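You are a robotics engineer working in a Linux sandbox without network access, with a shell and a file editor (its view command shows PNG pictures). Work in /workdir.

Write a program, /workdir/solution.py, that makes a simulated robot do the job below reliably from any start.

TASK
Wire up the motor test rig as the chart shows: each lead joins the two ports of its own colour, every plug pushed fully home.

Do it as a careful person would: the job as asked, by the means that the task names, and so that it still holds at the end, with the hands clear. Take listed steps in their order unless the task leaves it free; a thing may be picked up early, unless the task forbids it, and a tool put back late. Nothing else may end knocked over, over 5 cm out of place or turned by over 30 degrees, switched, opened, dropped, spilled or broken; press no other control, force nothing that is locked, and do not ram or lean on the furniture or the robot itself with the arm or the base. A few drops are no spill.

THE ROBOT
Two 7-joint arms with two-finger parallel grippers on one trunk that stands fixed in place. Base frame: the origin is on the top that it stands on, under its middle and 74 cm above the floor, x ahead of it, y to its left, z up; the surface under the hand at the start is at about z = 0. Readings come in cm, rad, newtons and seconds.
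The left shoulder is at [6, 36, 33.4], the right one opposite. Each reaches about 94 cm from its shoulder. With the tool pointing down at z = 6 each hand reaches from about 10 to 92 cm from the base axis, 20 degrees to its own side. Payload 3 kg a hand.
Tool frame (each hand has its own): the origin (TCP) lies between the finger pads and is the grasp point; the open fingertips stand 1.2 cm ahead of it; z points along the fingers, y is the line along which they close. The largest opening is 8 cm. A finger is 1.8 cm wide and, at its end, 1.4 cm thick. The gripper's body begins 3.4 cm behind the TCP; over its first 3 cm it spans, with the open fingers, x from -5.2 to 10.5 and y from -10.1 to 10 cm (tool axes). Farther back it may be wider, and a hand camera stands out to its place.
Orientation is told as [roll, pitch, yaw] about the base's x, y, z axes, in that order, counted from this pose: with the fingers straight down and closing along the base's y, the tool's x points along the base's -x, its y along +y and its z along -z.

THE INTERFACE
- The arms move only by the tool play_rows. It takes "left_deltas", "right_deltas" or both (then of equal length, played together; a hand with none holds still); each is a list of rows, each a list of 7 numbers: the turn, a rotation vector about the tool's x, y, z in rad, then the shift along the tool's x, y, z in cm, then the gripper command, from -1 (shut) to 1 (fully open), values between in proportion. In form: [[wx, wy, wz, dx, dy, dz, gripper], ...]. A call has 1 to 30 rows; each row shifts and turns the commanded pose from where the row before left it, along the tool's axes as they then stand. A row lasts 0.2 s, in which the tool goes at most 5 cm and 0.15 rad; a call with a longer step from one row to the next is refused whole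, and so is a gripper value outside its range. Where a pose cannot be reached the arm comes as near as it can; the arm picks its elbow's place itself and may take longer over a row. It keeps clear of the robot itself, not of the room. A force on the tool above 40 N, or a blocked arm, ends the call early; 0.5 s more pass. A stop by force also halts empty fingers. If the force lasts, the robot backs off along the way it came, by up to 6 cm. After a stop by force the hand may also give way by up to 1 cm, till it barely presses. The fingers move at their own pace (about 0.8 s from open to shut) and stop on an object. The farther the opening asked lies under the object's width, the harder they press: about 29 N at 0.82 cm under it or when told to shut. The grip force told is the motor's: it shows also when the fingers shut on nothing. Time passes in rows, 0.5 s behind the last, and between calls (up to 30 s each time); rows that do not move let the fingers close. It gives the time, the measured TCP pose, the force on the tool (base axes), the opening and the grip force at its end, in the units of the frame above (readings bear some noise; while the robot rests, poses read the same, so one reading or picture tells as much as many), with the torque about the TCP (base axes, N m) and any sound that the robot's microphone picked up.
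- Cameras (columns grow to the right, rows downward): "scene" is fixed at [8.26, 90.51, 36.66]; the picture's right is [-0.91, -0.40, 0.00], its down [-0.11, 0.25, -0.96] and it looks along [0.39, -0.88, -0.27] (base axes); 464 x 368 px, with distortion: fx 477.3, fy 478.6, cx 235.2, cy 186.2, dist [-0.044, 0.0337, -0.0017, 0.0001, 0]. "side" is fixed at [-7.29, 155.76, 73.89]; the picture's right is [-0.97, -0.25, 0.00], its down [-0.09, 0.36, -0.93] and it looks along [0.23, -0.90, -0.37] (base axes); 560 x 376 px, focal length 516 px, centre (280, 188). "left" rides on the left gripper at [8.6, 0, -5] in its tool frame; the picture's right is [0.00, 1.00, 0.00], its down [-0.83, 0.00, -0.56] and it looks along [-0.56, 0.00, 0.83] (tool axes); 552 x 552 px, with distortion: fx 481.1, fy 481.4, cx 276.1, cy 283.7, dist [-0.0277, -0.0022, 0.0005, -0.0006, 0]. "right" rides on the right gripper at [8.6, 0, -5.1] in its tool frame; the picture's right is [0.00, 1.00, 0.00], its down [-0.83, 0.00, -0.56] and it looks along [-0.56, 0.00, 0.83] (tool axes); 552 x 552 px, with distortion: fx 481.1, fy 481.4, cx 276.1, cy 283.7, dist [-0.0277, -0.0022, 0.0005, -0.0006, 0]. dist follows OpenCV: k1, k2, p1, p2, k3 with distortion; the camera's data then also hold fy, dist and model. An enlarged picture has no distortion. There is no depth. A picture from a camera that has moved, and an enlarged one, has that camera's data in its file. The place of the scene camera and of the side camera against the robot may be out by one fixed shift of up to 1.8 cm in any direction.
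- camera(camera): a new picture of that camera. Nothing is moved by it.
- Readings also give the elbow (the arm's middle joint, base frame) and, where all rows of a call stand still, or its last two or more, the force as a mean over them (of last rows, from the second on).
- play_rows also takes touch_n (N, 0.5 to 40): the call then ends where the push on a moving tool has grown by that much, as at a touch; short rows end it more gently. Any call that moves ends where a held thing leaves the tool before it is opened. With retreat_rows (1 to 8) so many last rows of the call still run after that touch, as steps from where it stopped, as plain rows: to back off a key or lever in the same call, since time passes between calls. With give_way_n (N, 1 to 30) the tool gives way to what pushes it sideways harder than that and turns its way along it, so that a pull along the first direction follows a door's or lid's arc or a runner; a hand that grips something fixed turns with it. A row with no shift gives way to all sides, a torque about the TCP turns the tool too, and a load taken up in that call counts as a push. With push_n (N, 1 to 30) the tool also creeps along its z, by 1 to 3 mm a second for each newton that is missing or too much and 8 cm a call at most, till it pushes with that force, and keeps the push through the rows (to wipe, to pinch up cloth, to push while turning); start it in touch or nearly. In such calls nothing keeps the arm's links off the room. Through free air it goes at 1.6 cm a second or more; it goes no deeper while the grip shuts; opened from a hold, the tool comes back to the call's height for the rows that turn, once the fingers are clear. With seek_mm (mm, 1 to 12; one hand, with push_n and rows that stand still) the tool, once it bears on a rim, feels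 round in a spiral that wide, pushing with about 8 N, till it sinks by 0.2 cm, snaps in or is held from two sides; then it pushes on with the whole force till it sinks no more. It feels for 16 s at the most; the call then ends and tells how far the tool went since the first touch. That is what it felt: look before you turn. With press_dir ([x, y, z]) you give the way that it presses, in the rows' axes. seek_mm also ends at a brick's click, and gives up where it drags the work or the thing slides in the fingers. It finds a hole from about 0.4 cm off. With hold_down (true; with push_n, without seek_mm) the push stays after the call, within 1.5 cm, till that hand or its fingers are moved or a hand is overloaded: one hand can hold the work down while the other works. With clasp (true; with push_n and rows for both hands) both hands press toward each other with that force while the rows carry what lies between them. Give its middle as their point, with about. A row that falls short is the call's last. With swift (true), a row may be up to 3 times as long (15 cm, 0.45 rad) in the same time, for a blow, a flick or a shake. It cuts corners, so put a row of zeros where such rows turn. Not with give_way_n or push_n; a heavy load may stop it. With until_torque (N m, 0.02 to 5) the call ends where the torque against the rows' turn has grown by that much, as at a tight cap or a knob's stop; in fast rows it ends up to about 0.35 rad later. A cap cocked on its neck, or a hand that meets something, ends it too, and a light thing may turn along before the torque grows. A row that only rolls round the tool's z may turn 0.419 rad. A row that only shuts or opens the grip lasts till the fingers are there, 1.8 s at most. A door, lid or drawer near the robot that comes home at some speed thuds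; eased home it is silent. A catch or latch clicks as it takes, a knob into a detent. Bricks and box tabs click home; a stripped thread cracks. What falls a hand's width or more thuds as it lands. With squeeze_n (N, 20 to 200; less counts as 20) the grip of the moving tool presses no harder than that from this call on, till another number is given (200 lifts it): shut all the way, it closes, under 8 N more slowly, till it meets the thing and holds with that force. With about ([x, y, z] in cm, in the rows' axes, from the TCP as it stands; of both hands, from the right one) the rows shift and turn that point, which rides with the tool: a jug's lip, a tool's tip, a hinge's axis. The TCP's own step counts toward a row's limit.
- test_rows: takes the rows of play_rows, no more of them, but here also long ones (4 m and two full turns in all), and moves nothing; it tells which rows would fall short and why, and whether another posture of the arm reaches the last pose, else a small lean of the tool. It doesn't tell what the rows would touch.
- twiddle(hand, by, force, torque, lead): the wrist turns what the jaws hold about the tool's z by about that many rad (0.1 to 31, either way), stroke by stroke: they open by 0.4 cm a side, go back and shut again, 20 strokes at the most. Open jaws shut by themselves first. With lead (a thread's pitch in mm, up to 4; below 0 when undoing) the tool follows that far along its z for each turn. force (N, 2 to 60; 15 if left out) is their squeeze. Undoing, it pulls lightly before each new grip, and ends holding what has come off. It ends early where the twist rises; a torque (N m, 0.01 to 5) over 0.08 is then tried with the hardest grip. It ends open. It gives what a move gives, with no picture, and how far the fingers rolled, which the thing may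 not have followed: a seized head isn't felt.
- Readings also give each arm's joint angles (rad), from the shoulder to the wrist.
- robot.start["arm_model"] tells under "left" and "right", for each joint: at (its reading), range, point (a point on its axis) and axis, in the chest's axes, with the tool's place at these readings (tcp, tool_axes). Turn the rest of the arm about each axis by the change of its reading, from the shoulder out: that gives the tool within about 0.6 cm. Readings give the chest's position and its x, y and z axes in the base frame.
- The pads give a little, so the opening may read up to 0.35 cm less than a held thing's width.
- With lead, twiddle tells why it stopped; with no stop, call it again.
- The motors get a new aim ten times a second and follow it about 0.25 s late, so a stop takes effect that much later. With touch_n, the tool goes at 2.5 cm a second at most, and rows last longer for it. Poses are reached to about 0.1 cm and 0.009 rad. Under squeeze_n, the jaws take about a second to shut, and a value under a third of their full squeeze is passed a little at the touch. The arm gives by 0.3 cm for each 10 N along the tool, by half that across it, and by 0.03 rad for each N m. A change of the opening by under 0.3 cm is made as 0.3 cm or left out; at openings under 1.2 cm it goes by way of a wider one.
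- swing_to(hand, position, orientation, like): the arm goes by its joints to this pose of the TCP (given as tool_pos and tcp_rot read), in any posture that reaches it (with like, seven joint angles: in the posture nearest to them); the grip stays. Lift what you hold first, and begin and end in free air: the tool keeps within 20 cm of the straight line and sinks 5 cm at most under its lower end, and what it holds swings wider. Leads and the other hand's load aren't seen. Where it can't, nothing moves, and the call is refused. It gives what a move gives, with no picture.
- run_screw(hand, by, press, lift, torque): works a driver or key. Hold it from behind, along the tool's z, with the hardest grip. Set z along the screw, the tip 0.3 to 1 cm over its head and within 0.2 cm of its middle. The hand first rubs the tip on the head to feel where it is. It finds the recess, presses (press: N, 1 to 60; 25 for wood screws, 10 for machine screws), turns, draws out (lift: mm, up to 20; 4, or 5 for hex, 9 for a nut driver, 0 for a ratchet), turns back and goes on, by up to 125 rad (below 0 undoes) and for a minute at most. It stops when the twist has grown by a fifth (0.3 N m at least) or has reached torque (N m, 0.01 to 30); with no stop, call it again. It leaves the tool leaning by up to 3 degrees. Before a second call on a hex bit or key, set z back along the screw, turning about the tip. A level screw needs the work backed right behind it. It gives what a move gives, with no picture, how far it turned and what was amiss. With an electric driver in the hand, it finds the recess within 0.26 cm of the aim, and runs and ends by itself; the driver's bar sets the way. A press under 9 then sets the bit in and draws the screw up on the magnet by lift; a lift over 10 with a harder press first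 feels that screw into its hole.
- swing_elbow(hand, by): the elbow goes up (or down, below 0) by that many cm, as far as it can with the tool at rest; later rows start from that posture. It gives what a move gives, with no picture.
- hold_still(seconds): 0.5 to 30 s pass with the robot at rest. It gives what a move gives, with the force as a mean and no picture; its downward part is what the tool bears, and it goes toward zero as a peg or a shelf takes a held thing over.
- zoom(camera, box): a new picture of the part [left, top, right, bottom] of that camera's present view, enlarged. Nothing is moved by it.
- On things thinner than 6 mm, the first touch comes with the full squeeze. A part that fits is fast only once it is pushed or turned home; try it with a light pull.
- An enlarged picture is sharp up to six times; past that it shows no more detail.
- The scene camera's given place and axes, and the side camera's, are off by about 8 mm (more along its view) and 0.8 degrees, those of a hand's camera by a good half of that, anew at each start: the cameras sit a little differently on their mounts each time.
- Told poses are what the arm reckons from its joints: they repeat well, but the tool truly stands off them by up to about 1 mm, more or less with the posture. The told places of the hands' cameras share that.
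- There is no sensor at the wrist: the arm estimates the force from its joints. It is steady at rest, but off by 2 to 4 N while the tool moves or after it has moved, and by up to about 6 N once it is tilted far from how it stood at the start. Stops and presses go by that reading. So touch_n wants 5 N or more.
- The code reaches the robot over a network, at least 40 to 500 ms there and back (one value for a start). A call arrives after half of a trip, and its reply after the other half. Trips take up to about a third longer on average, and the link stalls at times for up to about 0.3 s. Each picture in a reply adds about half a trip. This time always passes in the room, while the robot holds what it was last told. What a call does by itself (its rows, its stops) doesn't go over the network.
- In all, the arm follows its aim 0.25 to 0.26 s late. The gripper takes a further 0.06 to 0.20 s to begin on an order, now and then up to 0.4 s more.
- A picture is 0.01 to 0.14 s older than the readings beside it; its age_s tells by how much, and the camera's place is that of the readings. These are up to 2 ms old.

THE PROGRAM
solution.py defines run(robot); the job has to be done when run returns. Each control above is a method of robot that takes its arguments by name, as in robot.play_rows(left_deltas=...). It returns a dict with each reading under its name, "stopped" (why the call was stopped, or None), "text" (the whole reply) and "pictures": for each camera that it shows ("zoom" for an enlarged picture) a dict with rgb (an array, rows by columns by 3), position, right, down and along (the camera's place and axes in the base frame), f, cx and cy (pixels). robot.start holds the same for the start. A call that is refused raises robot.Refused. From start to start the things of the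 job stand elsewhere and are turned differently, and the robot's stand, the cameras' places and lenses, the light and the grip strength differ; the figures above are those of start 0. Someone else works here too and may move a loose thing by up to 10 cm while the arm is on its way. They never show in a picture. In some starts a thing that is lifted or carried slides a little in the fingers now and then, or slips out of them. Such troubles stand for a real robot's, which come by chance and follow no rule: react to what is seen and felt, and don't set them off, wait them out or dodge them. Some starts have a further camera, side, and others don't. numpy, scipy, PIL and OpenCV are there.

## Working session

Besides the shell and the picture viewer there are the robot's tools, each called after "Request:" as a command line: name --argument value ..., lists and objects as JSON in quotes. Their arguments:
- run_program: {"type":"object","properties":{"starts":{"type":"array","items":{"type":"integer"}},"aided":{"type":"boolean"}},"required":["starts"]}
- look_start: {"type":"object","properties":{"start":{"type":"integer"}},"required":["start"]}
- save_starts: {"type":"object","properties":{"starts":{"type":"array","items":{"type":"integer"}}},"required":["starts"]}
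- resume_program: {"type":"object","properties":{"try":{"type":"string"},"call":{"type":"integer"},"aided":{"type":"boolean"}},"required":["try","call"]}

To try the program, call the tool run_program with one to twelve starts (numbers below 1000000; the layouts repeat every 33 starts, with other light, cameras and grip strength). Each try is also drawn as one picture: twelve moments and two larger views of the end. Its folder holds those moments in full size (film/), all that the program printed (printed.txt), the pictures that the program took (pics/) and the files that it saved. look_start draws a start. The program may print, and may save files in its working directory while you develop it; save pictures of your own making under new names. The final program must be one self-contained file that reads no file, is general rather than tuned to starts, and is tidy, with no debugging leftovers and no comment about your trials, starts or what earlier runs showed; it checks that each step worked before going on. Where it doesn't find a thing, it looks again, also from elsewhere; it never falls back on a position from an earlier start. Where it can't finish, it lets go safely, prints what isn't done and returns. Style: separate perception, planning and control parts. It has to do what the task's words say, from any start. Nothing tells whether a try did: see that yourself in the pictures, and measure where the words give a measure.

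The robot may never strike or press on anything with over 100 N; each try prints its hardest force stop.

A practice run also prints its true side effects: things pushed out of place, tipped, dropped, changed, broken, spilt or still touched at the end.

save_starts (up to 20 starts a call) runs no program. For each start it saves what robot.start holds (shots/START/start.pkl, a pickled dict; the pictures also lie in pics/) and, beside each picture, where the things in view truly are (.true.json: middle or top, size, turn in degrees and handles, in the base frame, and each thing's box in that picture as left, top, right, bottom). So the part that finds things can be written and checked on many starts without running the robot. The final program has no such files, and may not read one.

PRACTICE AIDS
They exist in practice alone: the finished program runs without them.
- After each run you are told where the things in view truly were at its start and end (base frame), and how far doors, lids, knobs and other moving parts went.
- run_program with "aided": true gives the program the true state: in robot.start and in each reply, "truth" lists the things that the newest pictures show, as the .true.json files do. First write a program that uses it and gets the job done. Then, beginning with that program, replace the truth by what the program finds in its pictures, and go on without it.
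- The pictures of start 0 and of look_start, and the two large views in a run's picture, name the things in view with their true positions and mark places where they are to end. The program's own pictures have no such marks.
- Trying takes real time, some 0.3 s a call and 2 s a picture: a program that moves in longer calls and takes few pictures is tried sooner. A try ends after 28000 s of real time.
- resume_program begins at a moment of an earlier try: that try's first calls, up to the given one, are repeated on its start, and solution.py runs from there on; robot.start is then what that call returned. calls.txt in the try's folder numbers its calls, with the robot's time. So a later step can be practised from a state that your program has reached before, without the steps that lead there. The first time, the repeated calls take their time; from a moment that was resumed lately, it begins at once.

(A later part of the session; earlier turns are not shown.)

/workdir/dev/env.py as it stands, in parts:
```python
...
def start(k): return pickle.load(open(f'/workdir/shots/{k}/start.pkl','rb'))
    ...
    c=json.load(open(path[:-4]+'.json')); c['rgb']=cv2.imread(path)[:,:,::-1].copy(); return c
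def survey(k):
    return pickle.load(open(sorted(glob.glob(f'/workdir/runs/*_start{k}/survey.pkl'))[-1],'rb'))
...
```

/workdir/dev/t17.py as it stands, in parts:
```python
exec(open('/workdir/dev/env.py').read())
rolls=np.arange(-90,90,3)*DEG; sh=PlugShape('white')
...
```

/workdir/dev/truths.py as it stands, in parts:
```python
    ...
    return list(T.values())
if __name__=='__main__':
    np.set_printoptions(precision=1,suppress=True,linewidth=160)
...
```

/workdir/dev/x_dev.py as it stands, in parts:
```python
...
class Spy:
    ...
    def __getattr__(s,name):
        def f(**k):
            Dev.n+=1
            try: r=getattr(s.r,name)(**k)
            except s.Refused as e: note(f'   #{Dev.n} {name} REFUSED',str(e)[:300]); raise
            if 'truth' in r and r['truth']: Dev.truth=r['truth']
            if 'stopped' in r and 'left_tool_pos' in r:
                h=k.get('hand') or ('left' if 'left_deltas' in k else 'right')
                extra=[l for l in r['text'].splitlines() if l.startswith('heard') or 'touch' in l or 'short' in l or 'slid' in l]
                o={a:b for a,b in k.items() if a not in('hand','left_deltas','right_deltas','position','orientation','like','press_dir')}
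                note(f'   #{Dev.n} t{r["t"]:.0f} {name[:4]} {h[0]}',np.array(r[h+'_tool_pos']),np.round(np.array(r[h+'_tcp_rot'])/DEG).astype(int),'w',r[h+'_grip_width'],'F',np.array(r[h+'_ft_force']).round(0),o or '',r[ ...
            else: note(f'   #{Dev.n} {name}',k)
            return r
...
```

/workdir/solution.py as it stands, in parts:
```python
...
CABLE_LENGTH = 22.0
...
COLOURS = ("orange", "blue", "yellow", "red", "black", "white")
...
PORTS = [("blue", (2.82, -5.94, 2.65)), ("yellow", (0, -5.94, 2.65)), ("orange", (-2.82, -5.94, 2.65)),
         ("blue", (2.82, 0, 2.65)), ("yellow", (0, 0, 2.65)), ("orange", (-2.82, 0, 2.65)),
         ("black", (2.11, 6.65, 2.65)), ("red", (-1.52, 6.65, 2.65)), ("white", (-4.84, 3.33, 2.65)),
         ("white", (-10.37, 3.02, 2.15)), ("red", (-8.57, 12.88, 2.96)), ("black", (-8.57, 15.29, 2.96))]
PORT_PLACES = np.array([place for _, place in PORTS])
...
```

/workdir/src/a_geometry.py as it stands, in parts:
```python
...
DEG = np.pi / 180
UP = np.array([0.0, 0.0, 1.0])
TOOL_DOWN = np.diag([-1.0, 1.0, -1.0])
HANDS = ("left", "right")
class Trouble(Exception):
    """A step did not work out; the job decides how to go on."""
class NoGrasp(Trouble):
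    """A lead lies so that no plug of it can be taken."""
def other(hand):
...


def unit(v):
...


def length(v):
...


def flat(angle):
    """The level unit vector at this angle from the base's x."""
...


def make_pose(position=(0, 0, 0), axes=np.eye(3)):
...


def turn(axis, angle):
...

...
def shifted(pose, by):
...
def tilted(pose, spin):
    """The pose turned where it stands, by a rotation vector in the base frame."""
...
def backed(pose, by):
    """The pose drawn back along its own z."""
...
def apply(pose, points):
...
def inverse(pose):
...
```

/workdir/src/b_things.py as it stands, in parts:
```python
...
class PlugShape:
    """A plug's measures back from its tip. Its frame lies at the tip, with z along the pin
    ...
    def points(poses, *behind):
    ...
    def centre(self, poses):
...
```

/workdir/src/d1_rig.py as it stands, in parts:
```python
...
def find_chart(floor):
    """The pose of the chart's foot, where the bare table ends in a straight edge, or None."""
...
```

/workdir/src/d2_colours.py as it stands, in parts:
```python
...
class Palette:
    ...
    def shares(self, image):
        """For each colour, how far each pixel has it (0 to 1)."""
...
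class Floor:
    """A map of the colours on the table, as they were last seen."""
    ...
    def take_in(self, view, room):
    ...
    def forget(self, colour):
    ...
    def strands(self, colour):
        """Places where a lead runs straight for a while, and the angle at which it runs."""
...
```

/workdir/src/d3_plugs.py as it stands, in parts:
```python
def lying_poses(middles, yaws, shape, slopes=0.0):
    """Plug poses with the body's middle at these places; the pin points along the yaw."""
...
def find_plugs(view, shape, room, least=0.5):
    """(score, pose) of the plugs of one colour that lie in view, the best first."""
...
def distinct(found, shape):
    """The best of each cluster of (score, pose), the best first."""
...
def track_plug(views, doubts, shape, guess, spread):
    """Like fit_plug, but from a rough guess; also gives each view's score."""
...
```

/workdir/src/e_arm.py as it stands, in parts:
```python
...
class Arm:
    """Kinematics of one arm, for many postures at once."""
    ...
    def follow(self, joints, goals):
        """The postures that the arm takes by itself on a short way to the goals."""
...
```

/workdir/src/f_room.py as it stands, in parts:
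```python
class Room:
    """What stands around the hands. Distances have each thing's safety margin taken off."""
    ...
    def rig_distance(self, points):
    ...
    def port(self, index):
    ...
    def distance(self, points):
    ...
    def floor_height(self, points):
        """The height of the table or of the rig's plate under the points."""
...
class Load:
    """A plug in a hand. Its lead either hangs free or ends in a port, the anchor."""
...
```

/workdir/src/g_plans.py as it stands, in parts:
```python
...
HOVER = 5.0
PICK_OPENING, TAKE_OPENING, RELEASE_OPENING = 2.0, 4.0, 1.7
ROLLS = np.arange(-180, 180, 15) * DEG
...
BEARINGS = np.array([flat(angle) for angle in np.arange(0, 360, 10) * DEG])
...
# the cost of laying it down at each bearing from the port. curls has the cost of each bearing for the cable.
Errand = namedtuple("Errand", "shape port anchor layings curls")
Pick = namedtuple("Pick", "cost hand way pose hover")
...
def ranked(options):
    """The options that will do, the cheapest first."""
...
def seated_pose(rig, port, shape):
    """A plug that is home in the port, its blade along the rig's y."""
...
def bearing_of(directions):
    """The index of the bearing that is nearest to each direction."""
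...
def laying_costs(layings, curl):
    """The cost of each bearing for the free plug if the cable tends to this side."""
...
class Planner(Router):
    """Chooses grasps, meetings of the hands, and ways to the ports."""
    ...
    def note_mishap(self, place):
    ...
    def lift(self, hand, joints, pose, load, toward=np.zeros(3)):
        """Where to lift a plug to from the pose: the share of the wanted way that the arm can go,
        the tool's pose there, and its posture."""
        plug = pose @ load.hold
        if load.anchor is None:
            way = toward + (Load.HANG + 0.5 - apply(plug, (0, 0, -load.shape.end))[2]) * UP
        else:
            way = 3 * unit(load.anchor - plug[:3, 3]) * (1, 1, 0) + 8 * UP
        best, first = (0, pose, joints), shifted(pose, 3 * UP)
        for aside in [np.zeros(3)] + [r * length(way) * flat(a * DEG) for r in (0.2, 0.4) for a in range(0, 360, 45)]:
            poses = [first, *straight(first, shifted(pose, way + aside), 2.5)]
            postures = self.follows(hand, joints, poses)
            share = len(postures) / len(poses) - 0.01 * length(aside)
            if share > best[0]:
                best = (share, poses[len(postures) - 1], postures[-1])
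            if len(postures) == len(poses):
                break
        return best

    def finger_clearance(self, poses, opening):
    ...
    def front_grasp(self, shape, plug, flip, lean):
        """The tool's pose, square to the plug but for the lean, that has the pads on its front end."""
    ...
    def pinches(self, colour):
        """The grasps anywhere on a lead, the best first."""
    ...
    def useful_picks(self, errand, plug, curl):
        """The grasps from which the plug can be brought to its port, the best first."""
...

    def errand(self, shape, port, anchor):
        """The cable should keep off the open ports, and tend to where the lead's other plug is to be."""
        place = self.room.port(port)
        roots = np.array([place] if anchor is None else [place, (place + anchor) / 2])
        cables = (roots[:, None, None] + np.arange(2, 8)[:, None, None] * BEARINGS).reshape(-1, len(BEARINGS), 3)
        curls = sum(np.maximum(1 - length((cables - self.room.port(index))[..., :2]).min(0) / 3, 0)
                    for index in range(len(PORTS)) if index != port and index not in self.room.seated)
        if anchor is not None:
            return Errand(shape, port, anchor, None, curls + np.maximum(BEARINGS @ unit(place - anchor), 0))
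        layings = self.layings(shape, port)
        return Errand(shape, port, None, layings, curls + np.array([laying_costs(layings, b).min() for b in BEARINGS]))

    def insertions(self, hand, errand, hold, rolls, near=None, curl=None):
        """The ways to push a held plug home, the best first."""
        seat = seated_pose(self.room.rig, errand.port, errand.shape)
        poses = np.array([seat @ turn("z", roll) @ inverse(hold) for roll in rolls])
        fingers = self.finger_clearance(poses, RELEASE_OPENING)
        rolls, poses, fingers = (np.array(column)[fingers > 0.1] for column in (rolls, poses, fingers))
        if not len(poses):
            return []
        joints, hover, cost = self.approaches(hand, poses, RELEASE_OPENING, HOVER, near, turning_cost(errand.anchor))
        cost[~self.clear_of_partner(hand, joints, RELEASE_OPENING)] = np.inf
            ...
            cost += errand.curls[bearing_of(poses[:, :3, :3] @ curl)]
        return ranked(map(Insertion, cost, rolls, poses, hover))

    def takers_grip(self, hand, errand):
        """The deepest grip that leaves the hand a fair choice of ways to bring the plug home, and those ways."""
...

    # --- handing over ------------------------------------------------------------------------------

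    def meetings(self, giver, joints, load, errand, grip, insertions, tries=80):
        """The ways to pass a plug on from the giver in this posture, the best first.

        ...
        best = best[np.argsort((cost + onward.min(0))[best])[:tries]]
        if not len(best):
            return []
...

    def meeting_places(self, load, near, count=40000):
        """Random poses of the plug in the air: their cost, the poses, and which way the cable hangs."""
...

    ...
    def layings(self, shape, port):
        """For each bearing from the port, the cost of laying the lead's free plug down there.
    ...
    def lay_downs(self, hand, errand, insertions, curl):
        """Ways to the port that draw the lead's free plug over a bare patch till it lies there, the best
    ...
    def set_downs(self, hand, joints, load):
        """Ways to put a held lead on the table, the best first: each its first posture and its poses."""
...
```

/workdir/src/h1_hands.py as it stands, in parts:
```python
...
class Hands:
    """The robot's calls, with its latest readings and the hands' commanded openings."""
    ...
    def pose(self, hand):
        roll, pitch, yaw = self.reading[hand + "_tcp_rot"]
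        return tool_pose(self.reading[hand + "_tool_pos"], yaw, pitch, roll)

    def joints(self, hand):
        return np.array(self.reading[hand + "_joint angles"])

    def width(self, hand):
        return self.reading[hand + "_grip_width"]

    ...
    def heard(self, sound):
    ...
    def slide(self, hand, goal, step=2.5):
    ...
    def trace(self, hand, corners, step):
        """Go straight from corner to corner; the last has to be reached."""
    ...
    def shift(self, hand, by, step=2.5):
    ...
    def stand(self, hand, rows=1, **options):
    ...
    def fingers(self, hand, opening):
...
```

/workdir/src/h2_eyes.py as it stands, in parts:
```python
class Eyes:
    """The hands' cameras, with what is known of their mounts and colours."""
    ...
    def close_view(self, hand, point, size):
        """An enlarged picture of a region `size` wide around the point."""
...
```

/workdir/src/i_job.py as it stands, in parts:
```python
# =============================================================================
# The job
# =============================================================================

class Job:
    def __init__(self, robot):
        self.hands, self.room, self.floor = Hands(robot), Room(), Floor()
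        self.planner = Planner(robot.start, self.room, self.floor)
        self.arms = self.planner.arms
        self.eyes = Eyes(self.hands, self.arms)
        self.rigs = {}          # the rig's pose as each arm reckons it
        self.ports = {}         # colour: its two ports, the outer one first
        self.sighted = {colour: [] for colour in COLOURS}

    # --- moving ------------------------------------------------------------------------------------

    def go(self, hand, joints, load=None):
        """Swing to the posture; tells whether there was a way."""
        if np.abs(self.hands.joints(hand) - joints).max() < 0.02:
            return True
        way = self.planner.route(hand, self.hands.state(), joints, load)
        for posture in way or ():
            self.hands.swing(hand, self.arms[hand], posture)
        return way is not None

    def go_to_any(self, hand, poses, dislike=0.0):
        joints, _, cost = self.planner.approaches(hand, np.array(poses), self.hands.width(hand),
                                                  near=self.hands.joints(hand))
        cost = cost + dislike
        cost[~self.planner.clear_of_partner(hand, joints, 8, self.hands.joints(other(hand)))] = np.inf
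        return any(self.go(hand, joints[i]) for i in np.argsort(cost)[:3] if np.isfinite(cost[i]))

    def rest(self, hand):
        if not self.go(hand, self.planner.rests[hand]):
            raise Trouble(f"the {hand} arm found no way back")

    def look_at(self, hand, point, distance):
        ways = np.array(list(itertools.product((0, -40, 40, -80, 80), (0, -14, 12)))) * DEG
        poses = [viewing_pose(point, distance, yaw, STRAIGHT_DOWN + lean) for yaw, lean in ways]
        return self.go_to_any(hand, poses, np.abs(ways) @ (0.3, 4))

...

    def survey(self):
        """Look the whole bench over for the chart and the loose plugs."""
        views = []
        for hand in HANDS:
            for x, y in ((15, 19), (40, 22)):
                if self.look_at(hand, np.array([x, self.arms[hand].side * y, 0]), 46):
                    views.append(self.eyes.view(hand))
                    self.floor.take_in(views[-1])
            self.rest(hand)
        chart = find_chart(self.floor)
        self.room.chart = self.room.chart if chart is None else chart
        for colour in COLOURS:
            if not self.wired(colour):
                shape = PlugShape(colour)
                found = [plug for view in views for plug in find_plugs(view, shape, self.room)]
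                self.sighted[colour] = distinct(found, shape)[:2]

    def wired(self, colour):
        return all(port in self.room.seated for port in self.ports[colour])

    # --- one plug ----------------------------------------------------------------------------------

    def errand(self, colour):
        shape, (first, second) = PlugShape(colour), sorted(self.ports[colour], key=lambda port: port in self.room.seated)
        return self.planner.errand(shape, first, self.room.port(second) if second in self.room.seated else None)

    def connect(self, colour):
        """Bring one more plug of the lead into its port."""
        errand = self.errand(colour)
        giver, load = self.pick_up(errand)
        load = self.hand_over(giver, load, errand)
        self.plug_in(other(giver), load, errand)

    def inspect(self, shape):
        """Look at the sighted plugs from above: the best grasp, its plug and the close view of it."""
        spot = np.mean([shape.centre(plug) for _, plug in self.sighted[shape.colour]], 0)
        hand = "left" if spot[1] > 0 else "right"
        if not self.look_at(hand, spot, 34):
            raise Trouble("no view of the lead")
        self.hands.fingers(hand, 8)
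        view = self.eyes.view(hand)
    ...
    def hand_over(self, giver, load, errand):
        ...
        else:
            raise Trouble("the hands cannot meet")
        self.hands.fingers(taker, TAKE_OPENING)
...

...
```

```bash
cd /workdir && python3 - <<'EOF'
def sub(path,a,b):
    s=open(path).read(); assert a in s,(path,a); open(path,'w').write(s.replace(a,b,1))
p='src/g_plans.py'
sub(p,'''        plug = pose @ load.hold
        if load.anchor is None:
            way = toward + (Load.HANG + 0.5 - apply(plug, (0, 0, -load.shape.end))[2]) * UP
        else:
            way = 3 * unit(load.anchor - plug[:3, 3]) * (1, 1, 0) + 8 * UP
        best, first = (0, pose, joints), shifted(pose, 3 * UP)
''','''        end = apply(pose @ load.hold, (0, 0, -load.shape.end))
        if load.anchor is None:
            way = toward + max(Load.HANG + 0.5 - end[2], 0) * UP
        else:
            way = 3 * unit(load.anchor - end) * (1, 1, 0) + max(9 - end[2], 0) * UP
        best, first = (0, pose, joints), shifted(pose, min(way[2], 3) * UP)
''')
s=open('src/i_job.py').read()
a=s.index('    # --- moving'); b=s.index('    def survey')
mid=s[a:b]
head='''# =============================================================================
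# The job
# =============================================================================

class Job:
    ROUNDS, ATTEMPTS = 3, 6

    def __init__(self, robot):
        self.hands, self.room, self.floor = Hands(robot), Room(), Floor()
        self.planner = Planner(robot.start, self.room, self.floor)
        self.arms = self.planner.arms
        self.eyes = Eyes(self.hands, self.arms)
        self.rigs = {}          # the rig's pose as each arm reckons it
        self.ports = {}         # colour: its two ports, the outer one first
        self.spots = {}         # colour: where its lead was last seen or left
        self.loads = {}         # hand: what it holds

    def wire_up(self):
        self.study_rig()
        self.survey()
        for _ in range(self.ROUNDS):
            for colour in COLOURS:
                self.wire(colour)
            self.check_ports()
            if all(map(self.wired, COLOURS)):
                break

    def wired(self, colour):
        return all(port in self.room.seated for port in self.ports[colour])

    def wire(self, colour):
        """Plug in both ends of a lead, starting a plug anew after each trouble."""
        troubles, step = 0, self.connect
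        while not self.wired(colour) and troubles < self.ATTEMPTS:
            try:
                step(self.errand(colour))
                step = self.connect
            except Trouble as trouble:
                print(f"{colour} lead: {trouble}")
                troubles += 1
                step = self.rearrange if isinstance(trouble, NoGrasp) else self.connect
                self.recover()
            if self.hands.pops:
                self.check_ports()

    def errand(self, colour):
        first, second = sorted(self.ports[colour], key=lambda port: port in self.room.seated)
        return self.planner.errand(PlugShape(colour), first, second if second in self.room.seated else None)

    def connect(self, errand):
        giver = self.pick_up(errand)
        self.hand_over(giver, errand)
        self.plug_in(other(giver), errand)

    def rearrange(self, errand):
        """Lay a lead whose plugs cannot be taken down anew."""
        if errand.anchor is None:
            hand = self.pinch_up(errand.shape)
            self.set_down(hand)
            self.rest(hand)
        else:
            self.planner.note_mishap(self.spots[errand.shape.colour])
            hand, errand = self.unplug(errand.shape, errand.anchor_port)
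            self.plug_in(hand, errand)

    def recover(self):
        """Put down what is still held, and bring both hands back."""
        for hand in sorted(HANDS, key=lambda hand: hand in self.loads):
            for step in (self.set_down, self.let_go, self.rest):
                try:
                    step(hand)
                except Trouble as trouble:
                    print(trouble)

'''
tail='''    def survey(self):
        """Look the whole bench over for the chart and the loose leads."""
        views = []
        for hand in HANDS:
            for x, y in ((15, 19), (40, 22)):
                if self.look_at(hand, np.array([x, self.arms[hand].side * y, 0]), 46):
                    views.append(self.eyes.view(hand))
                    self.floor.take_in(views[-1], self.room)
            self.rest(hand)
        if self.room.chart is None:
            self.room.chart = find_chart(self.floor)
        for colour in COLOURS:
            shape = PlugShape(colour)
            if not any(port in self.room.seated for port in self.ports[colour]):
                found = distinct([plug for view in views for plug in find_plugs(view, shape, self.room)], shape)
                places = [shape.centre(plug) for _, plug in found[:1]] + [p for p, _ in self.floor.strands(colour)]
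                self.spots.update({colour: place for place in places[:1]})

    def check_ports(self):
        self.hands.pops = 0

    # --- taking a lead up --------------------------------------------------------------------------

    def look_for(self, errand):
        """Find the lead's loose plugs from above: the hand that sees them, and each (score, pose)."""
        shape = errand.shape
        for attempt in range(3):
            if attempt == 2 and errand.anchor is None or shape.colour not in self.spots:
                self.survey()
            spot = self.spots.get(shape.colour, self.room.port(errand.port))
            if errand.anchor is not None and attempt:
                spot = errand.anchor + (3 - 2 * attempt) * 5 * np.cross(UP, unit(spot - errand.anchor))
            hand = "left" if spot[1] > 0 else "right"
            self.rest(other(hand))
            self.hands.fingers(hand, 8)
            if self.look_at(hand, spot * (1, 1, 0), 34 + 5 * attempt):
                view = self.eyes.view(hand)
                self.floor.take_in(view, self.room)
                found = [(score, plug) for score, plug in find_plugs(view, shape, self.room)
                         if errand.anchor is None or length(plug[:3, 3] - errand.anchor) < CABLE_LENGTH + 3]
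                if found:
                    self.spots[shape.colour] = shape.centre(found[0][1])
                    return hand, found[:2]
        raise NoGrasp("no loose plug was found")

    def choose_pick(self, errand):
        """The best grasp, with its plug, the side to which the cable bends, and a close view from above."""
        shape = errand.shape
        hand, found = self.look_for(errand)
        for _, plug in ranked((pick.cost - 5 * score, plug) for score, plug in found
                              for pick in self.planner.picks(shape, plug)[:1]):
            view = self.eyes.close_view(hand, shape.centre(plug), 10)
            plug, _ = fit_plug([view], [1e-3], shape, plug, (0.02, 0.3, 0.3, 0.15, 0.01))
            curl = self.floor.curl(shape, plug) * (errand.anchor is None)
            for pick in self.planner.useful_picks(errand, with_blade_roll(view, shape, plug, 0), curl):
                return pick, plug, curl, view
        raise NoGrasp("no plug can be taken where it lies")

    def pick_up(self, errand):
        """Take a plug by its front end, across the fingers; tells with which hand."""
        shape = errand.shape
        pick, plug, curl, above = self.choose_pick(errand)
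        self.hover(pick)
        near = self.eyes.close_view(pick.hand, shape.points(plug, 2.0)[0], 7)
        plug, fits = locate_resting_plug([near, above], shape, plug, self.room)
        if fits[0] < 0.35:
            raise Trouble("the plug is not where it was seen")
        pose = self.planner.front_grasp(shape, plug, *pick.way)
        if pose is None:
            raise Trouble("there is no room for the fingers")
        self.grasp(pick.hand, pose, PICK_OPENING, (0.8, 1.35))
        hold = centred(inverse(self.hands.pose(pick.hand)) @ with_blade_roll(near, shape, plug, 0))
        self.take_up(pick.hand, Load(shape, hold, errand.anchor, curl @ pose[:3, :3]))
        return pick.hand

    def pinch_up(self, shape):
        """Take a loose lead by any part of it; tells with which hand."""
        picks = self.planner.pinches(shape.colour)
        if not picks:
            raise Trouble("no part of it can be taken")
        pick = picks[0]
        self.hover(pick)
        self.grasp(pick.hand, pick.pose, PICK_OPENING, (0.15, 1.35))
        self.take_up(pick.hand, Load(shape, make_pose((0, 0, 0.9)) @ turn("y", 90 * DEG)))
        return pick.hand

    def unplug(self, shape, port):
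        """Draw a plug out of its port again; gives the hand that holds it and the errand back."""
        hand, load = self.grasp_standing(shape, port)
        self.hands.shift(hand, 2.5 * UP, 0.25)
        self.hands.pops = 0
        del self.room.seated[port]
        self.take_up(hand, load, 0.8 * (self.spots[shape.colour] - self.room.port(port)) * (1, 1, 0))
        return hand, self.planner.errand(shape, port, None)

    def grasp_standing(self, shape, port):
        """Take hold of the plug that stands in the port, with its cable out between the fingers."""
        cable = self.room.seated.pop(port)
        options = self.planner.standing_grasps(shape, port, cable)
        self.room.seated[port] = cable
        for _, hand, grip, way in options[:4]:
            self.rest(other(hand))
            self.hands.fingers(hand, RELEASE_OPENING + 1)
            if self.go(hand, way.hover):
                self.room.rig = self.rigs[hand]
                seat = seated_pose(self.room.rig, port, shape)
                pose = seat @ turn("z", way.roll) @ inverse(grip)
                self.grasp(hand, pose, RELEASE_OPENING, (0.8, 1.35), 2.3)
                return hand, Load(shape, inverse(pose) @ seat, None, cable @ pose[:3, :3])
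        raise Trouble("there is no way to the plug in its port")

    def hover(self, pick):
        self.planner.note_mishap(pick.pose[:3, 3])
        self.rest(other(pick.hand))
        self.hands.fingers(pick.hand, PICK_OPENING + 1.5)
        if not self.go(pick.hand, pick.hover):
            raise Trouble("there is no way to the lead")

    def grasp(self, hand, pose, opening, widths, slow=1.0):
        """Come in along the fingers and shut them; what they hold has to be as wide as expected."""
        self.hands.opening[hand] = opening
        self.hands.slide(hand, backed(pose, slow), 1.2)
        self.hands.slide(hand, pose, 0.4)
        self.hands.fingers(hand, 0)
        if not widths[0] < self.hands.width(hand) < widths[1]:
            raise Trouble("the grasp missed")

    def take_up(self, hand, load, toward=np.zeros(3)):
        self.loads[hand] = load
        self.floor.forget(load.shape.colour)
        pose = self.hands.pose(hand)
        _, top, _ = self.planner.lift(hand, self.hands.joints(hand), pose, load, toward)
        rise = min(top[2, 3] - pose[2, 3], 3)
        self.hands.trace(hand, [shifted(pose, rise * UP), top], 1.5)

    # --- passing a plug on -------------------------------------------------------------------------

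    def hand_over(self, giver, errand):
        """Pass the plug to the other hand, which takes it from behind, pointing along the fingers."""
        shape, taker, load = errand.shape, other(giver), self.loads[giver]
        grip, insertions = self.planner.takers_grip(taker, errand)
        for meeting in self.planner.meetings(giver, self.hands.joints(giver), load, errand, grip, insertions)[:6]:
            if self.go(giver, meeting.giving, load):
                self.hands.fingers(taker, TAKE_OPENING)
                if self.go(taker, meeting.hover):
                    break
        else:
            raise Trouble("the hands cannot meet")
        plug = self.hands.pose(giver) @ load.hold
        view = self.eyes.close_view(taker, shape.centre(plug), 7)
        seen, fits = track_plug([view], [0.1], shape, plug, np.array((0.2, 0.02, 0.15, 0.02, 0.15)))
        pose = (seen if fits[0] > 0.45 else plug) @ turn("z", meeting.roll) @ inverse(grip)
        self.grasp(taker, pose, TAKE_OPENING, (0.8, 1.35))
        hold = grip @ turn("z", -meeting.roll if shape.keyed else 0)
        self.loads = {taker: Load(shape, hold, load.anchor, meeting.curl)}
        self.hands.fingers(giver, PICK_OPENING + 1)
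        self.hands.slide(giver, backed(self.hands.pose(giver), HOVER))
        self.rest(giver)
        self.measure_hold(taker, 0.45)

    def measure_hold(self, hand, least):
        """See how the plug sits in the fingers; the picture counts if so much of the outline fits."""
        load, tool = self.loads[hand], self.hands.pose(hand)
        shape, plug = load.shape, tool @ load.hold
        view = self.eyes.close_view(hand, shape.points(plug, 1.8)[0], 5)
        seen, fits = track_plug([view], [0.03], shape, plug, np.array((0.25, 0.1, 0.25, 0.01, 0.1)))
        load.hold = centred(inverse(tool) @ with_blade_roll(view, shape, seen if fits[0] > least else plug, 0.7))

    # --- plugging in and putting down --------------------------------------------------------------

    def plug_in(self, hand, errand):
        shape, load, self.room.rig = errand.shape, self.loads[hand], self.rigs[hand]
        ways = self.planner.insertions(hand, errand, load.hold, (0, np.pi) if shape.keyed else ROLLS,
                                       self.hands.joints(hand), load.curl)
        if load.anchor is None:
            way = self.lay_down(hand, errand, ways)
        else:
            way = next((way for way in ways[:4] if self.go(hand, way.hover, load)), None)
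        if way is None:
            raise Trouble("there is no way to the port")
        self.push_home(hand, seated_pose(self.room.rig, errand.port, shape) @ turn("z", way.roll))
        self.room.seated[errand.port] = BEARINGS[bearing_of(way.pose[:3, :3] @ load.curl)]
        if load.anchor is not None:
            self.room.loops.append(self.ports[shape.colour])
        del self.loads[hand]
        self.let_go(hand)
        self.rest(hand)

    def lay_down(self, hand, errand, ways):
        """Go to the port so that the lead's other plug comes to lie beside the rig; gives the insertion."""
        load = self.loads[hand]
        for first, poses, way in itertools.islice(self.planner.lay_downs(hand, errand, ways, load.curl), 4):
            if self.go(hand, first, load):
                out = unit((poses[0] - way.pose)[:3, 3] * (1, 1, 0))
                self.hands.trace(hand, poses[1:], 1.2)
                self.spots[load.shape.colour] = self.room.port(errand.port) + 12 * out
                return way
        return None

    def push_home(self, hand, seat):
        """Feel for the hole and push till the plug snaps in."""
        load = self.loads[hand]
        for attempt, twist in enumerate(np.array((0, 0, 12, -12)) * DEG):
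            if attempt:
                self.hands.shift(hand, 3.5 * UP, 1.0)
                self.measure_hold(hand, 0.5)
            tool = seat @ turn("z", twist) @ inverse(load.hold)
            self.hands.slide(hand, shifted(tool, (load.shape.pin + 0.4) * UP), 1.0)
            self.hands.stand(hand, 2, push_n=30, seek_mm=4, press_dir=(-tool[2, :3]).tolist())
            if self.hands.heard("snap"):
                return
        self.hands.shift(hand, 3.5 * UP, 1.0)
        raise Trouble("the plug did not snap in")

    def set_down(self, hand):
        """Lay what the hand holds on a bare part of the table, and let go of it there."""
        load = self.loads.pop(hand, None)
        if load is None:
            return
        self.spots[load.shape.colour] = self.hands.pose(hand)[:3, 3]
        if self.hands.width(hand) > 0.12:
            self.take_up(hand, load)
            del self.loads[hand]
            for first, poses in itertools.islice(self.planner.set_downs(hand, self.hands.joints(hand), load), 4):
                if self.go(hand, first, load):
                    self.spots[load.shape.colour] = (0.3 * poses[0] + 0.7 * poses[-1])[:3, 3]
                    self.hands.trace(hand, poses[1:], 1.2)
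                    break
            self.let_go(hand)

    def let_go(self, hand):
        """Open the fingers and draw back; they open wide as soon as they can, to shed the cable."""
        if self.hands.opening[hand] > 5 or np.abs(self.hands.joints(hand) - self.planner.rests[hand]).max() < 0.1:
            return
        self.hands.fingers(hand, max(self.hands.opening[hand], RELEASE_OPENING))
        self.hands.slide(hand, backed(self.hands.pose(hand), 2.3), 0.8)
        while self.planner.finger_clearance(self.hands.pose(hand), 6) < 0.1:
            self.hands.shift(hand, 1.5 * UP, 0.8)
        self.hands.fingers(hand, 6)
        self.hands.slide(hand, backed(self.hands.pose(hand), 6))


def centred(hold):
    """The hold once the fingers have pressed the plug into their middle plane."""
    along = hold[:3, 2]
    return shifted(tilted(hold, np.cross(along, unit(along * (1, 0, 1)))), (0, -hold[1, 3], 0))


def run(robot):
    job = Job(robot)
    try:
        job.wire_up()
    except Trouble as trouble:
        print(trouble)
        job.recover()
    missing = [colour for colour in COLOURS if not job.ports or not job.wired(colour)]
    print(f"Not wired: {', '.join(missing)}." if missing else "All leads are wired.")
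'''
open('src/i_job.py','w').write(head+mid+tail)
sub(p,'Errand = namedtuple("Errand", "shape port anchor layings curls")','Errand = namedtuple("Errand", "shape port anchor_port anchor layings curls")')
sub(p,'''    def errand(self, shape, port, anchor):
        """The cable should keep off the open ports, and tend to where the lead's other plug is to be."""
        place = self.room.port(port)
''','''    def errand(self, shape, port, anchor_port):
        """The cable should keep off the open ports, and tend to where the lead's other plug is to be."""
        place, anchor = self.room.port(port), None if anchor_port is None else self.room.port(anchor_port)
''')
sub(p,'Errand(shape, port, anchor, None, curls','Errand(shape, port, anchor_port, anchor, None, curls')
sub(p,'''        return Errand(shape, port, None, layings, curls + np.array([laying_costs(layings, b).min() for b in BEARINGS]))''','''        curls = curls + np.array([laying_costs(layings, curl).min() for curl in BEARINGS])
        return Errand(shape, port, None, None, layings, curls)''')
sub(p,'''    # --- handing over''','''    def standing_grasps(self, shape, port, cable):
        """(cost, hand, grip, insertion) of the ways to take a plug in its port, the best first."""
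        errand, options = Errand(shape, port, *[None] * 4), []
        for hand in HANDS:
            grip, insertions = self.takers_grip(hand, errand) or (None, ())
            options += [(way.cost + 4 * abs(way.pose[:3, 1] @ cable), hand, grip, way) for way in insertions]
        return ranked(options)

    # --- handing over''')
EOF
cat > dev/sim.py <<'EOF'
exec(open('/workdir/dev/env.py').read())
import io,contextlib,traceback,collections
class Fake:
    class Refused(Exception): pass
    def __init__(s,k):
        s.start=start(k); s.arms={h:Arm(s.start,h) for h in HANDS}; s.q={h:np.array(s.start[h+'_joint angles']) for h in HANDS}; s.w={h:8. for h in HANDS}; s.n=0
    def read(s,text='',stopped=None):
        r=dict(text=text,stopped=stopped); s.n+=1
        for h in HANDS:
            P=s.arms[h].poses(s.q[h][None])[0]
            r.update({h+'_tool_pos':P[:3,3],h+'_tcp_rot':Rotation.from_matrix(P[:3,:3]@TOOL_DOWN).as_euler('xyz'),h+'_joint angles':s.q[h].copy(),h+'_grip_width':s.w[h]})
        return r
    def swing_to(s,hand,like,**k): s.q[hand]=np.array(like); return s.read()
    def play_rows(s,**k):
        h='left' if 'left_deltas' in k else 'right'; A=s.arms[h]; P=A.poses(s.q[h][None])[0]
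        for r in k[h+'_deltas']:
            P=P@make_pose(r[3:6],Rotation.from_rotvec(r[:3]).as_matrix()); s.q[h]=np.clip(A.follow(s.q[h][None],P)[0][0],A.low,A.high); s.w[h]=max((r[6]+1)*4,1.05)
        return s.read('heard: snap' if 'seek_mm' in k else '')
class SimJob(Job):
    def __init__(s,k,seed=0):
        s.k=k; s.rng=np.random.default_rng(seed*100+k); Job.__init__(s,Fake(k)); s.eyes.close_view=lambda *a:None
        C=pickle.load(open(f'/workdir/dev/cache/{k}.pkl','rb')); s.room.rig=C['rig']; s.room.chart=C['chart']; s.rigs={h:C['rig'] for h in HANDS}
        s.floor.seen=C['seen']; s.floor.shares=C['shares']; s.true=C['sighted']
        for c in('black','white'): s.floor.shares[c]*=s.room.rig_distance(s.floor.points)>0.6
        outward=np.argsort(-length(PORT_PLACES-(0,3,0))); s.ports={c:[p for p in outward if PORTS[p][0]==c] for c in COLOURS}
        s.spots={c:PlugShape(c).centre(s.true[c][0][1]) for c in COLOURS}; s.log=[]
    def study_rig(s):
        for h in HANDS: s.hands.robot.q[h]=s.planner.rests[h]
        s.hands.reading=s.hands.robot.read()
    def survey(s): pass
    def check_ports(s): s.hands.pops=0
    def look_for(s,e):
        spot=s.spots[e.shape.colour]; hand='left' if spot[1]>0 else 'right'; s.rest(other(hand)); s.hands.fingers(hand,8)
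        if not s.look_at(hand,spot*(1,1,0),34): print('no look',spot)
        return hand,s.true[e.shape.colour]
    def measure_hold(s,*a): pass
    def scatter(s,shape,port,ang):
        foot=s.room.port(port)*(1,1,0)
        for _ in range(50):
            a=ang+s.rng.uniform(-35,35)*DEG; r=np.clip(s.rng.normal(11.5,2),6,16); m=foot+r*flat(a); sl=s.rng.uniform(0,33)*DEG*(s.rng.random()<.5)
            m[2]=s.room.floor_height(m)+.55+2.2*np.sin(sl); p=lying_poses(m,[a+s.rng.normal(0,.5)],shape,sl*SL)[0]@turn('z',s.rng.uniform(0,np.pi)*shape.keyed)
            if s.room.distance(shape.points(p,0.3,2,4)).min()>0.1: break
        s.true[shape.colour]=[(1,p)]; s.spots[shape.colour]=m
    def lay_down(s,hand,e,ways):
        w=Job.lay_down(s,hand,e,ways)
        if w is not None:
            d=s.spots[e.shape.colour]-s.room.port(e.port); ang=np.arctan2(d[1],d[0]); s.log.append((e.shape.colour,round(ang/DEG)%360)); s.scatter(e.shape,e.port,ang)
        return w
    def set_down(s,hand):
        load=s.loads.get(hand); Job.set_down(s,hand)
        if load:
            c=load.shape.colour; m=s.spots[c]*(1,1,0); print('  set down',c,m[:2].round())
            if load.anchor is None:
                a=s.rng.uniform(0,6.3); s.true[c]=[(1,lying_poses(m+d*flat(a+1.57)+.55*UP,[a],load.shape)[0]) for d in(-2,2)]
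            else:
                d=m-load.anchor; s.scatter(load.shape,[p for p in s.ports[c] if p in s.room.seated][0],np.arctan2(d[1],d[0]))
SL=1 if lying_poses(np.zeros(3),[0.],PlugShape('red'),.3)[0][2,2]<0 else -1
fit_plug=track_plug=lambda v,d,sh,g,*a:(g,[1,1])
locate_resting_plug=lambda v,sh,g,room:(g,[1,1])
with_blade_roll=lambda v,sh,p,l:p
def simulate(k,seed=0):
    t=time.process_time(); j=SimJob(k,seed); o=io.StringIO(); j.ROUNDS=1
    with contextlib.redirect_stdout(o):
        try: j.wire_up()
        except Exception: traceback.print_exc(file=o)
    return j,o.getvalue().splitlines(),time.process_time()-t
if __name__=='__main__' and sys.argv[0].endswith('sim.py'):
    for a in sys.argv[1:]:
        k,_,seed=a.partition(':'); j,L,t=simulate(int(k),int(seed or 0))
        print(a,len(j.room.seated),f'{t:.0f}s',' '.join(f'{c[:2]}{b}' for c,b in j.log),'|',' / '.join(l.replace(' lead','').replace('no plug can be taken where it lies','NG').replace('the hands cannot meet','MEET') for l in L),flush=True)
EOF
export OMP_NUM_THREADS=1 OPENBLAS_NUM_THREADS=1; (python3 dev/sim.py 0 2 > dev/c0.txt 2>&1 &) ; python3 dev/sim.py 1 3 2>&1 | cut -c1-900; sleep 15; cut -c1-900 dev/c0.txt
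```

```text
1 12 33s or200 ye230 bl230 wh220 wh140 wh140 bl90 re50 | white: NG / white: NG / red: there is no way to the port /   set down red [30. 27.]
3 12 37s or190 ye240 bl240 wh210 bl180 bl190 bl190 re80 | black: the right arm found no way back /   set down black [19.  8.] / black: NG / black: NG / black: there is no way to the / red: NG /   set down red [ 27. -23.]
0 12 31s or190 ye230 bl210 wh210 wh220 bl70 re190 re190 | white: NG / red: NG
2 12 44s or180 ye220 bl210 wh220 wh150 bl70 bl80 bl80 re180 re170 re160 re150 | yellow: the left arm found no way back /   set down yellow [26. -8.] / white: NG / black: NG / black: NG / red: NG /   set down red [ 27. -23.] / red: NG / red: the right arm found no way back / the right hand did not get there (out of reach) /   set down red [21. 18.] / red: NG / red: NG
```

```bash
cd /workdir && cat > dev/t19.py <<'EOF'
exec(open('/workdir/dev/sim.py').read())
# tethered statistics: for each lead with earlier leads wired
import collections
for k in map(int,sys.argv[1:]):
    j=SimJob(k); j.study_rig(); P=j.planner
    for c in COLOURS:
        sh=PlugShape(c); a,b=j.ports[c]; lay=P.layings(sh,a); i=lay.argmin(); ang=i*10*DEG
        j.floor.forget(c); j.room.seated[a]=BEARINGS[i]; e=j.errand(c); res=[]
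        for n in range(10):
            j.scatter(sh,a,ang); plug=j.true[c][0][1]
            picks=P.picks(sh,plug)
            if not picks: res.append('geo' if not any(P.front_grasp(sh,plug,f,0) is not None for f in(0,np.pi)) else 'ik'); continue
            u=P.useful_picks(e,plug,np.zeros(3)); res.append(f'{u[0].cost:.0f}{u[0].hand[0]}' if u else 'MEET')
        print(k,c,i*10,round(lay.min(),1),res,{h:(lambda g:g and (round(g[0][2,3],2),len(g[1])))(P.takers_grip(h,e)) for h in HANDS},flush=True)
        j.room.seated[b]=BEARINGS[e.curls.argmin()]; j.room.loops.append([a,b])
EOF
export OMP_NUM_THREADS=1 OPENBLAS_NUM_THREADS=1; (python3 dev/t19.py 2 > dev/c0.txt 2>&1 &) ; python3 dev/t19.py 1 2>&1 | tr -d "'" | sed 's/np.float64//g' | cut -c1-200; sleep 5; tr -d "'" < dev/c0.txt | sed 's/np.float64//g' | cut -c1-200
```

```text
1 orange 200 1.2 [5r, 5r, 4r, MEET, 3r, 5l, 3r, 3l, 5r, 4l] {left: ((3.75), 22), right: ((3.75), 22)}
1 yellow 230 1.4 [3l, 3r, 4r, 6r, 4r, 3l, 4r, 4r, 4l, 5r] {left: ((3.75), 14), right: ((3.75), 14)}
1 blue 240 2.3 [3r, 3r, 3r, 4r, 4r, 3r, 3r, 3r, 4r, 4l] {left: ((3.75), 14), right: ((3.75), 14)}
1 white 230 1.8 [4r, 6l, MEET, 4r, 5r, geo, 6l, 4l, 5l, geo] {left: ((3.29), 22), right: ((3.29), 23)}
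1 black 90 0.2 [MEET, 4r, 4r, 4r, 4r, 6r, 4r, 3r, MEET, 4r] {left: ((3.75), 23), right: ((3.75), 23)}
1 red 180 0.2 [4r, 5r, MEET, MEET, 4r, MEET, MEET, MEET, 6l, MEET] {left: ((3.75), 21), right: ((3.75), 23)}
2 orange 210 0.6 [4r, 4r, 4r, 4r, 5l, 3l, 7r, 5r, MEET, 4r] {left: ((3.75), 22), right: ((3.75), 23)}
2 yellow 220 1.8 [4r, 5l, 4r, 4r, 5r, 3l, 4l, MEET, 3l, 4r] {left: ((3.75), 14), right: ((3.75), 14)}
2 blue 230 3.2 [3r, 3l, 4r, MEET, 4r, 4l, 4r, 4l, 4l, 3r] {left: ((3.75), 14), right: ((3.75), 14)}
2 white 150 1.4 [ik, MEET, 6r, ik, 6r, 4r, 5l, 5r, 5l, 5l] {left: ((3.29), 22), right: ((3.29), 23)}
2 black 80 0.0 [3r, 5l, 5l, 4l, MEET, MEET, 3l, 5r, 4l, ik] {left: ((3.75), 23), right: ((3.75), 23)}
2 red 170 0.3 [5r, 6l, 5r, MEET, MEET, MEET, MEET, 5r, 5l, 4r] {left: ((3.75), 21), right: ((3.75), 23)}
```

```bash
cd /workdir && cat > dev/t20.py <<'EOF'
exec(open('/workdir/dev/sim.py').read())
import inspect,textwrap
src=open('/workdir/src/g_plans.py').read(); a=src.index('    def meetings'); b=src.index('    def meeting_places')
m=textwrap.dedent(src[a:b]).replace("    if not len(best):","    DBG.append(f'{giver[0]} hold{load.hold[:3,2]} fit{fit.sum()}')\n    if not len(best):").replace("    return ranked(map","    DBG[-1]+=f' give{np.isfinite(giving_cost).sum()} take{np.isfinite(taking_cost).sum()} both{np.isfinite(giving_cost+taking_cost).sum()} ok{np.isfinite(cost).sum()}'\n    return ranked(map")
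exec(m); Planner.meetings=meetings; DBG=[]
for k in map(int,sys.argv[1:]):
    j=SimJob(k); j.study_rig(); P=j.planner
    for c in COLOURS:
        sh=PlugShape(c); a,b=j.ports[c]; lay=P.layings(sh,a); i=lay.argmin(); ang=i*10*DEG
        j.floor.forget(c); j.room.seated[a]=BEARINGS[i]; e=j.errand(c); res=[]
        for n in range(10 if c in('red','black') else 0):
            j.scatter(sh,a,ang); plug=j.true[c][0][1]; DBG.clear()
            u=P.useful_picks(e,plug,np.zeros(3))
            print(c,plug[:3,3].round(),plug[:3,2].round(1),'OK' if u else 'FAIL',DBG if not u or n<2 else '')
        j.room.seated[b]=BEARINGS[e.curls.argmin()]; j.room.loops.append([a,b])
EOF
export OMP_NUM_THREADS=1 OPENBLAS_NUM_THREADS=1; python3 dev/t20.py 1 2>&1 | tr -d "'" | cut -c1-330
```

```text
black [28. 31.  1.] [-0.5  0.9  0. ] OK [r hold[-0.99 -0.    0.14] fit0, l hold[-1. -0.  0.] fit49 give10 take22 both6 ok6, l hold[1. 0. 0.] fit327 give3 take26 both2 ok2]
black [23. 29.  0.] [-0.4  0.9 -0.3] FAIL [r hold[-0.96  0.    0.28] fit0]
black [32. 29.  0.] [ 0.2  1.  -0.2] OK 
black [32. 28.  0.] [-0.3  0.9 -0.4] FAIL []
black [24. 24.  0.] [-0.6  0.7 -0.3] FAIL [r hold[-0.99  0.    0.14] fit0, l hold[ 0.96 -0.    0.28] fit144 give4 take17 both3 ok0, l hold[-0.99  0.    0.14] fit0]
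black [27. 33.  1.] [-0.9  0.5  0. ] OK 
black [36. 27.  0.] [ 0.5  0.8 -0.3] OK 
black [27. 29.  1.] [-0.2  1.   0. ] OK 
black [36. 29.  1.] [0.7 0.7 0. ] OK 
black [35. 30.  1.] [0.4 0.9 0. ] OK 
red [16. 18.  1.] [-0.7  0.7  0. ] OK [r hold[-1.  0. -0.] fit48 give15 take11 both5 ok5, l hold[ 1. -0.  0.] fit337 give5 take22 both4 ok4, l hold[-1.  0. -0.] fit48 give8 take22 both6 ok6, r hold[ 0.96 -0.    0.28] fit138 give15 take4 both2 ok0]
red [15. 18.  1.] [-1.   0.2  0. ] OK [r hold[-1. -0.  0.] fit29 give18 take9 both6 ok6, r hold[0.99 0.   0.14] fit197 give12 take7 both4 ok0, l hold[ 1. -0.  0.] fit341 give3 take17 both1 ok1]
red [19.  7.  0.] [-0.6 -0.8 -0.3] FAIL [r hold[-1.  0.  0.] fit0, l hold[-1.  0.  0.] fit0]
red [17.  8.  0.] [-0.8 -0.4 -0.4] FAIL [r hold[-1.  0. -0.] fit0, l hold[-1.  0. -0.] fit0, r hold[ 0.96 -0.    0.28] fit150 give17 take7 both3 ok0]
red [15.  7.  0.] [-0.8 -0.3 -0.5] FAIL [r hold[-0.99  0.    0.14] fit0, l hold[-0.99  0.    0.14] fit0]
red [14. 10.  0.] [-1.  -0.1 -0.2] FAIL []
red [17. 19.  1.] [-1.   0.3  0. ] OK 
red [17.  7.  0.] [-0.7 -0.5 -0.4] FAIL [r hold[-0.99 -0.    0.14] fit0, l hold[-1. -0.  0.] fit0, r hold[0.96 0.   0.28] fit194 give14 take11 both3 ok0]
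red [15.  3.  0.] [-0.8 -0.6 -0.1] OK 
red [16.  9.  0.] [-0.9 -0.4 -0.2] OK 
```

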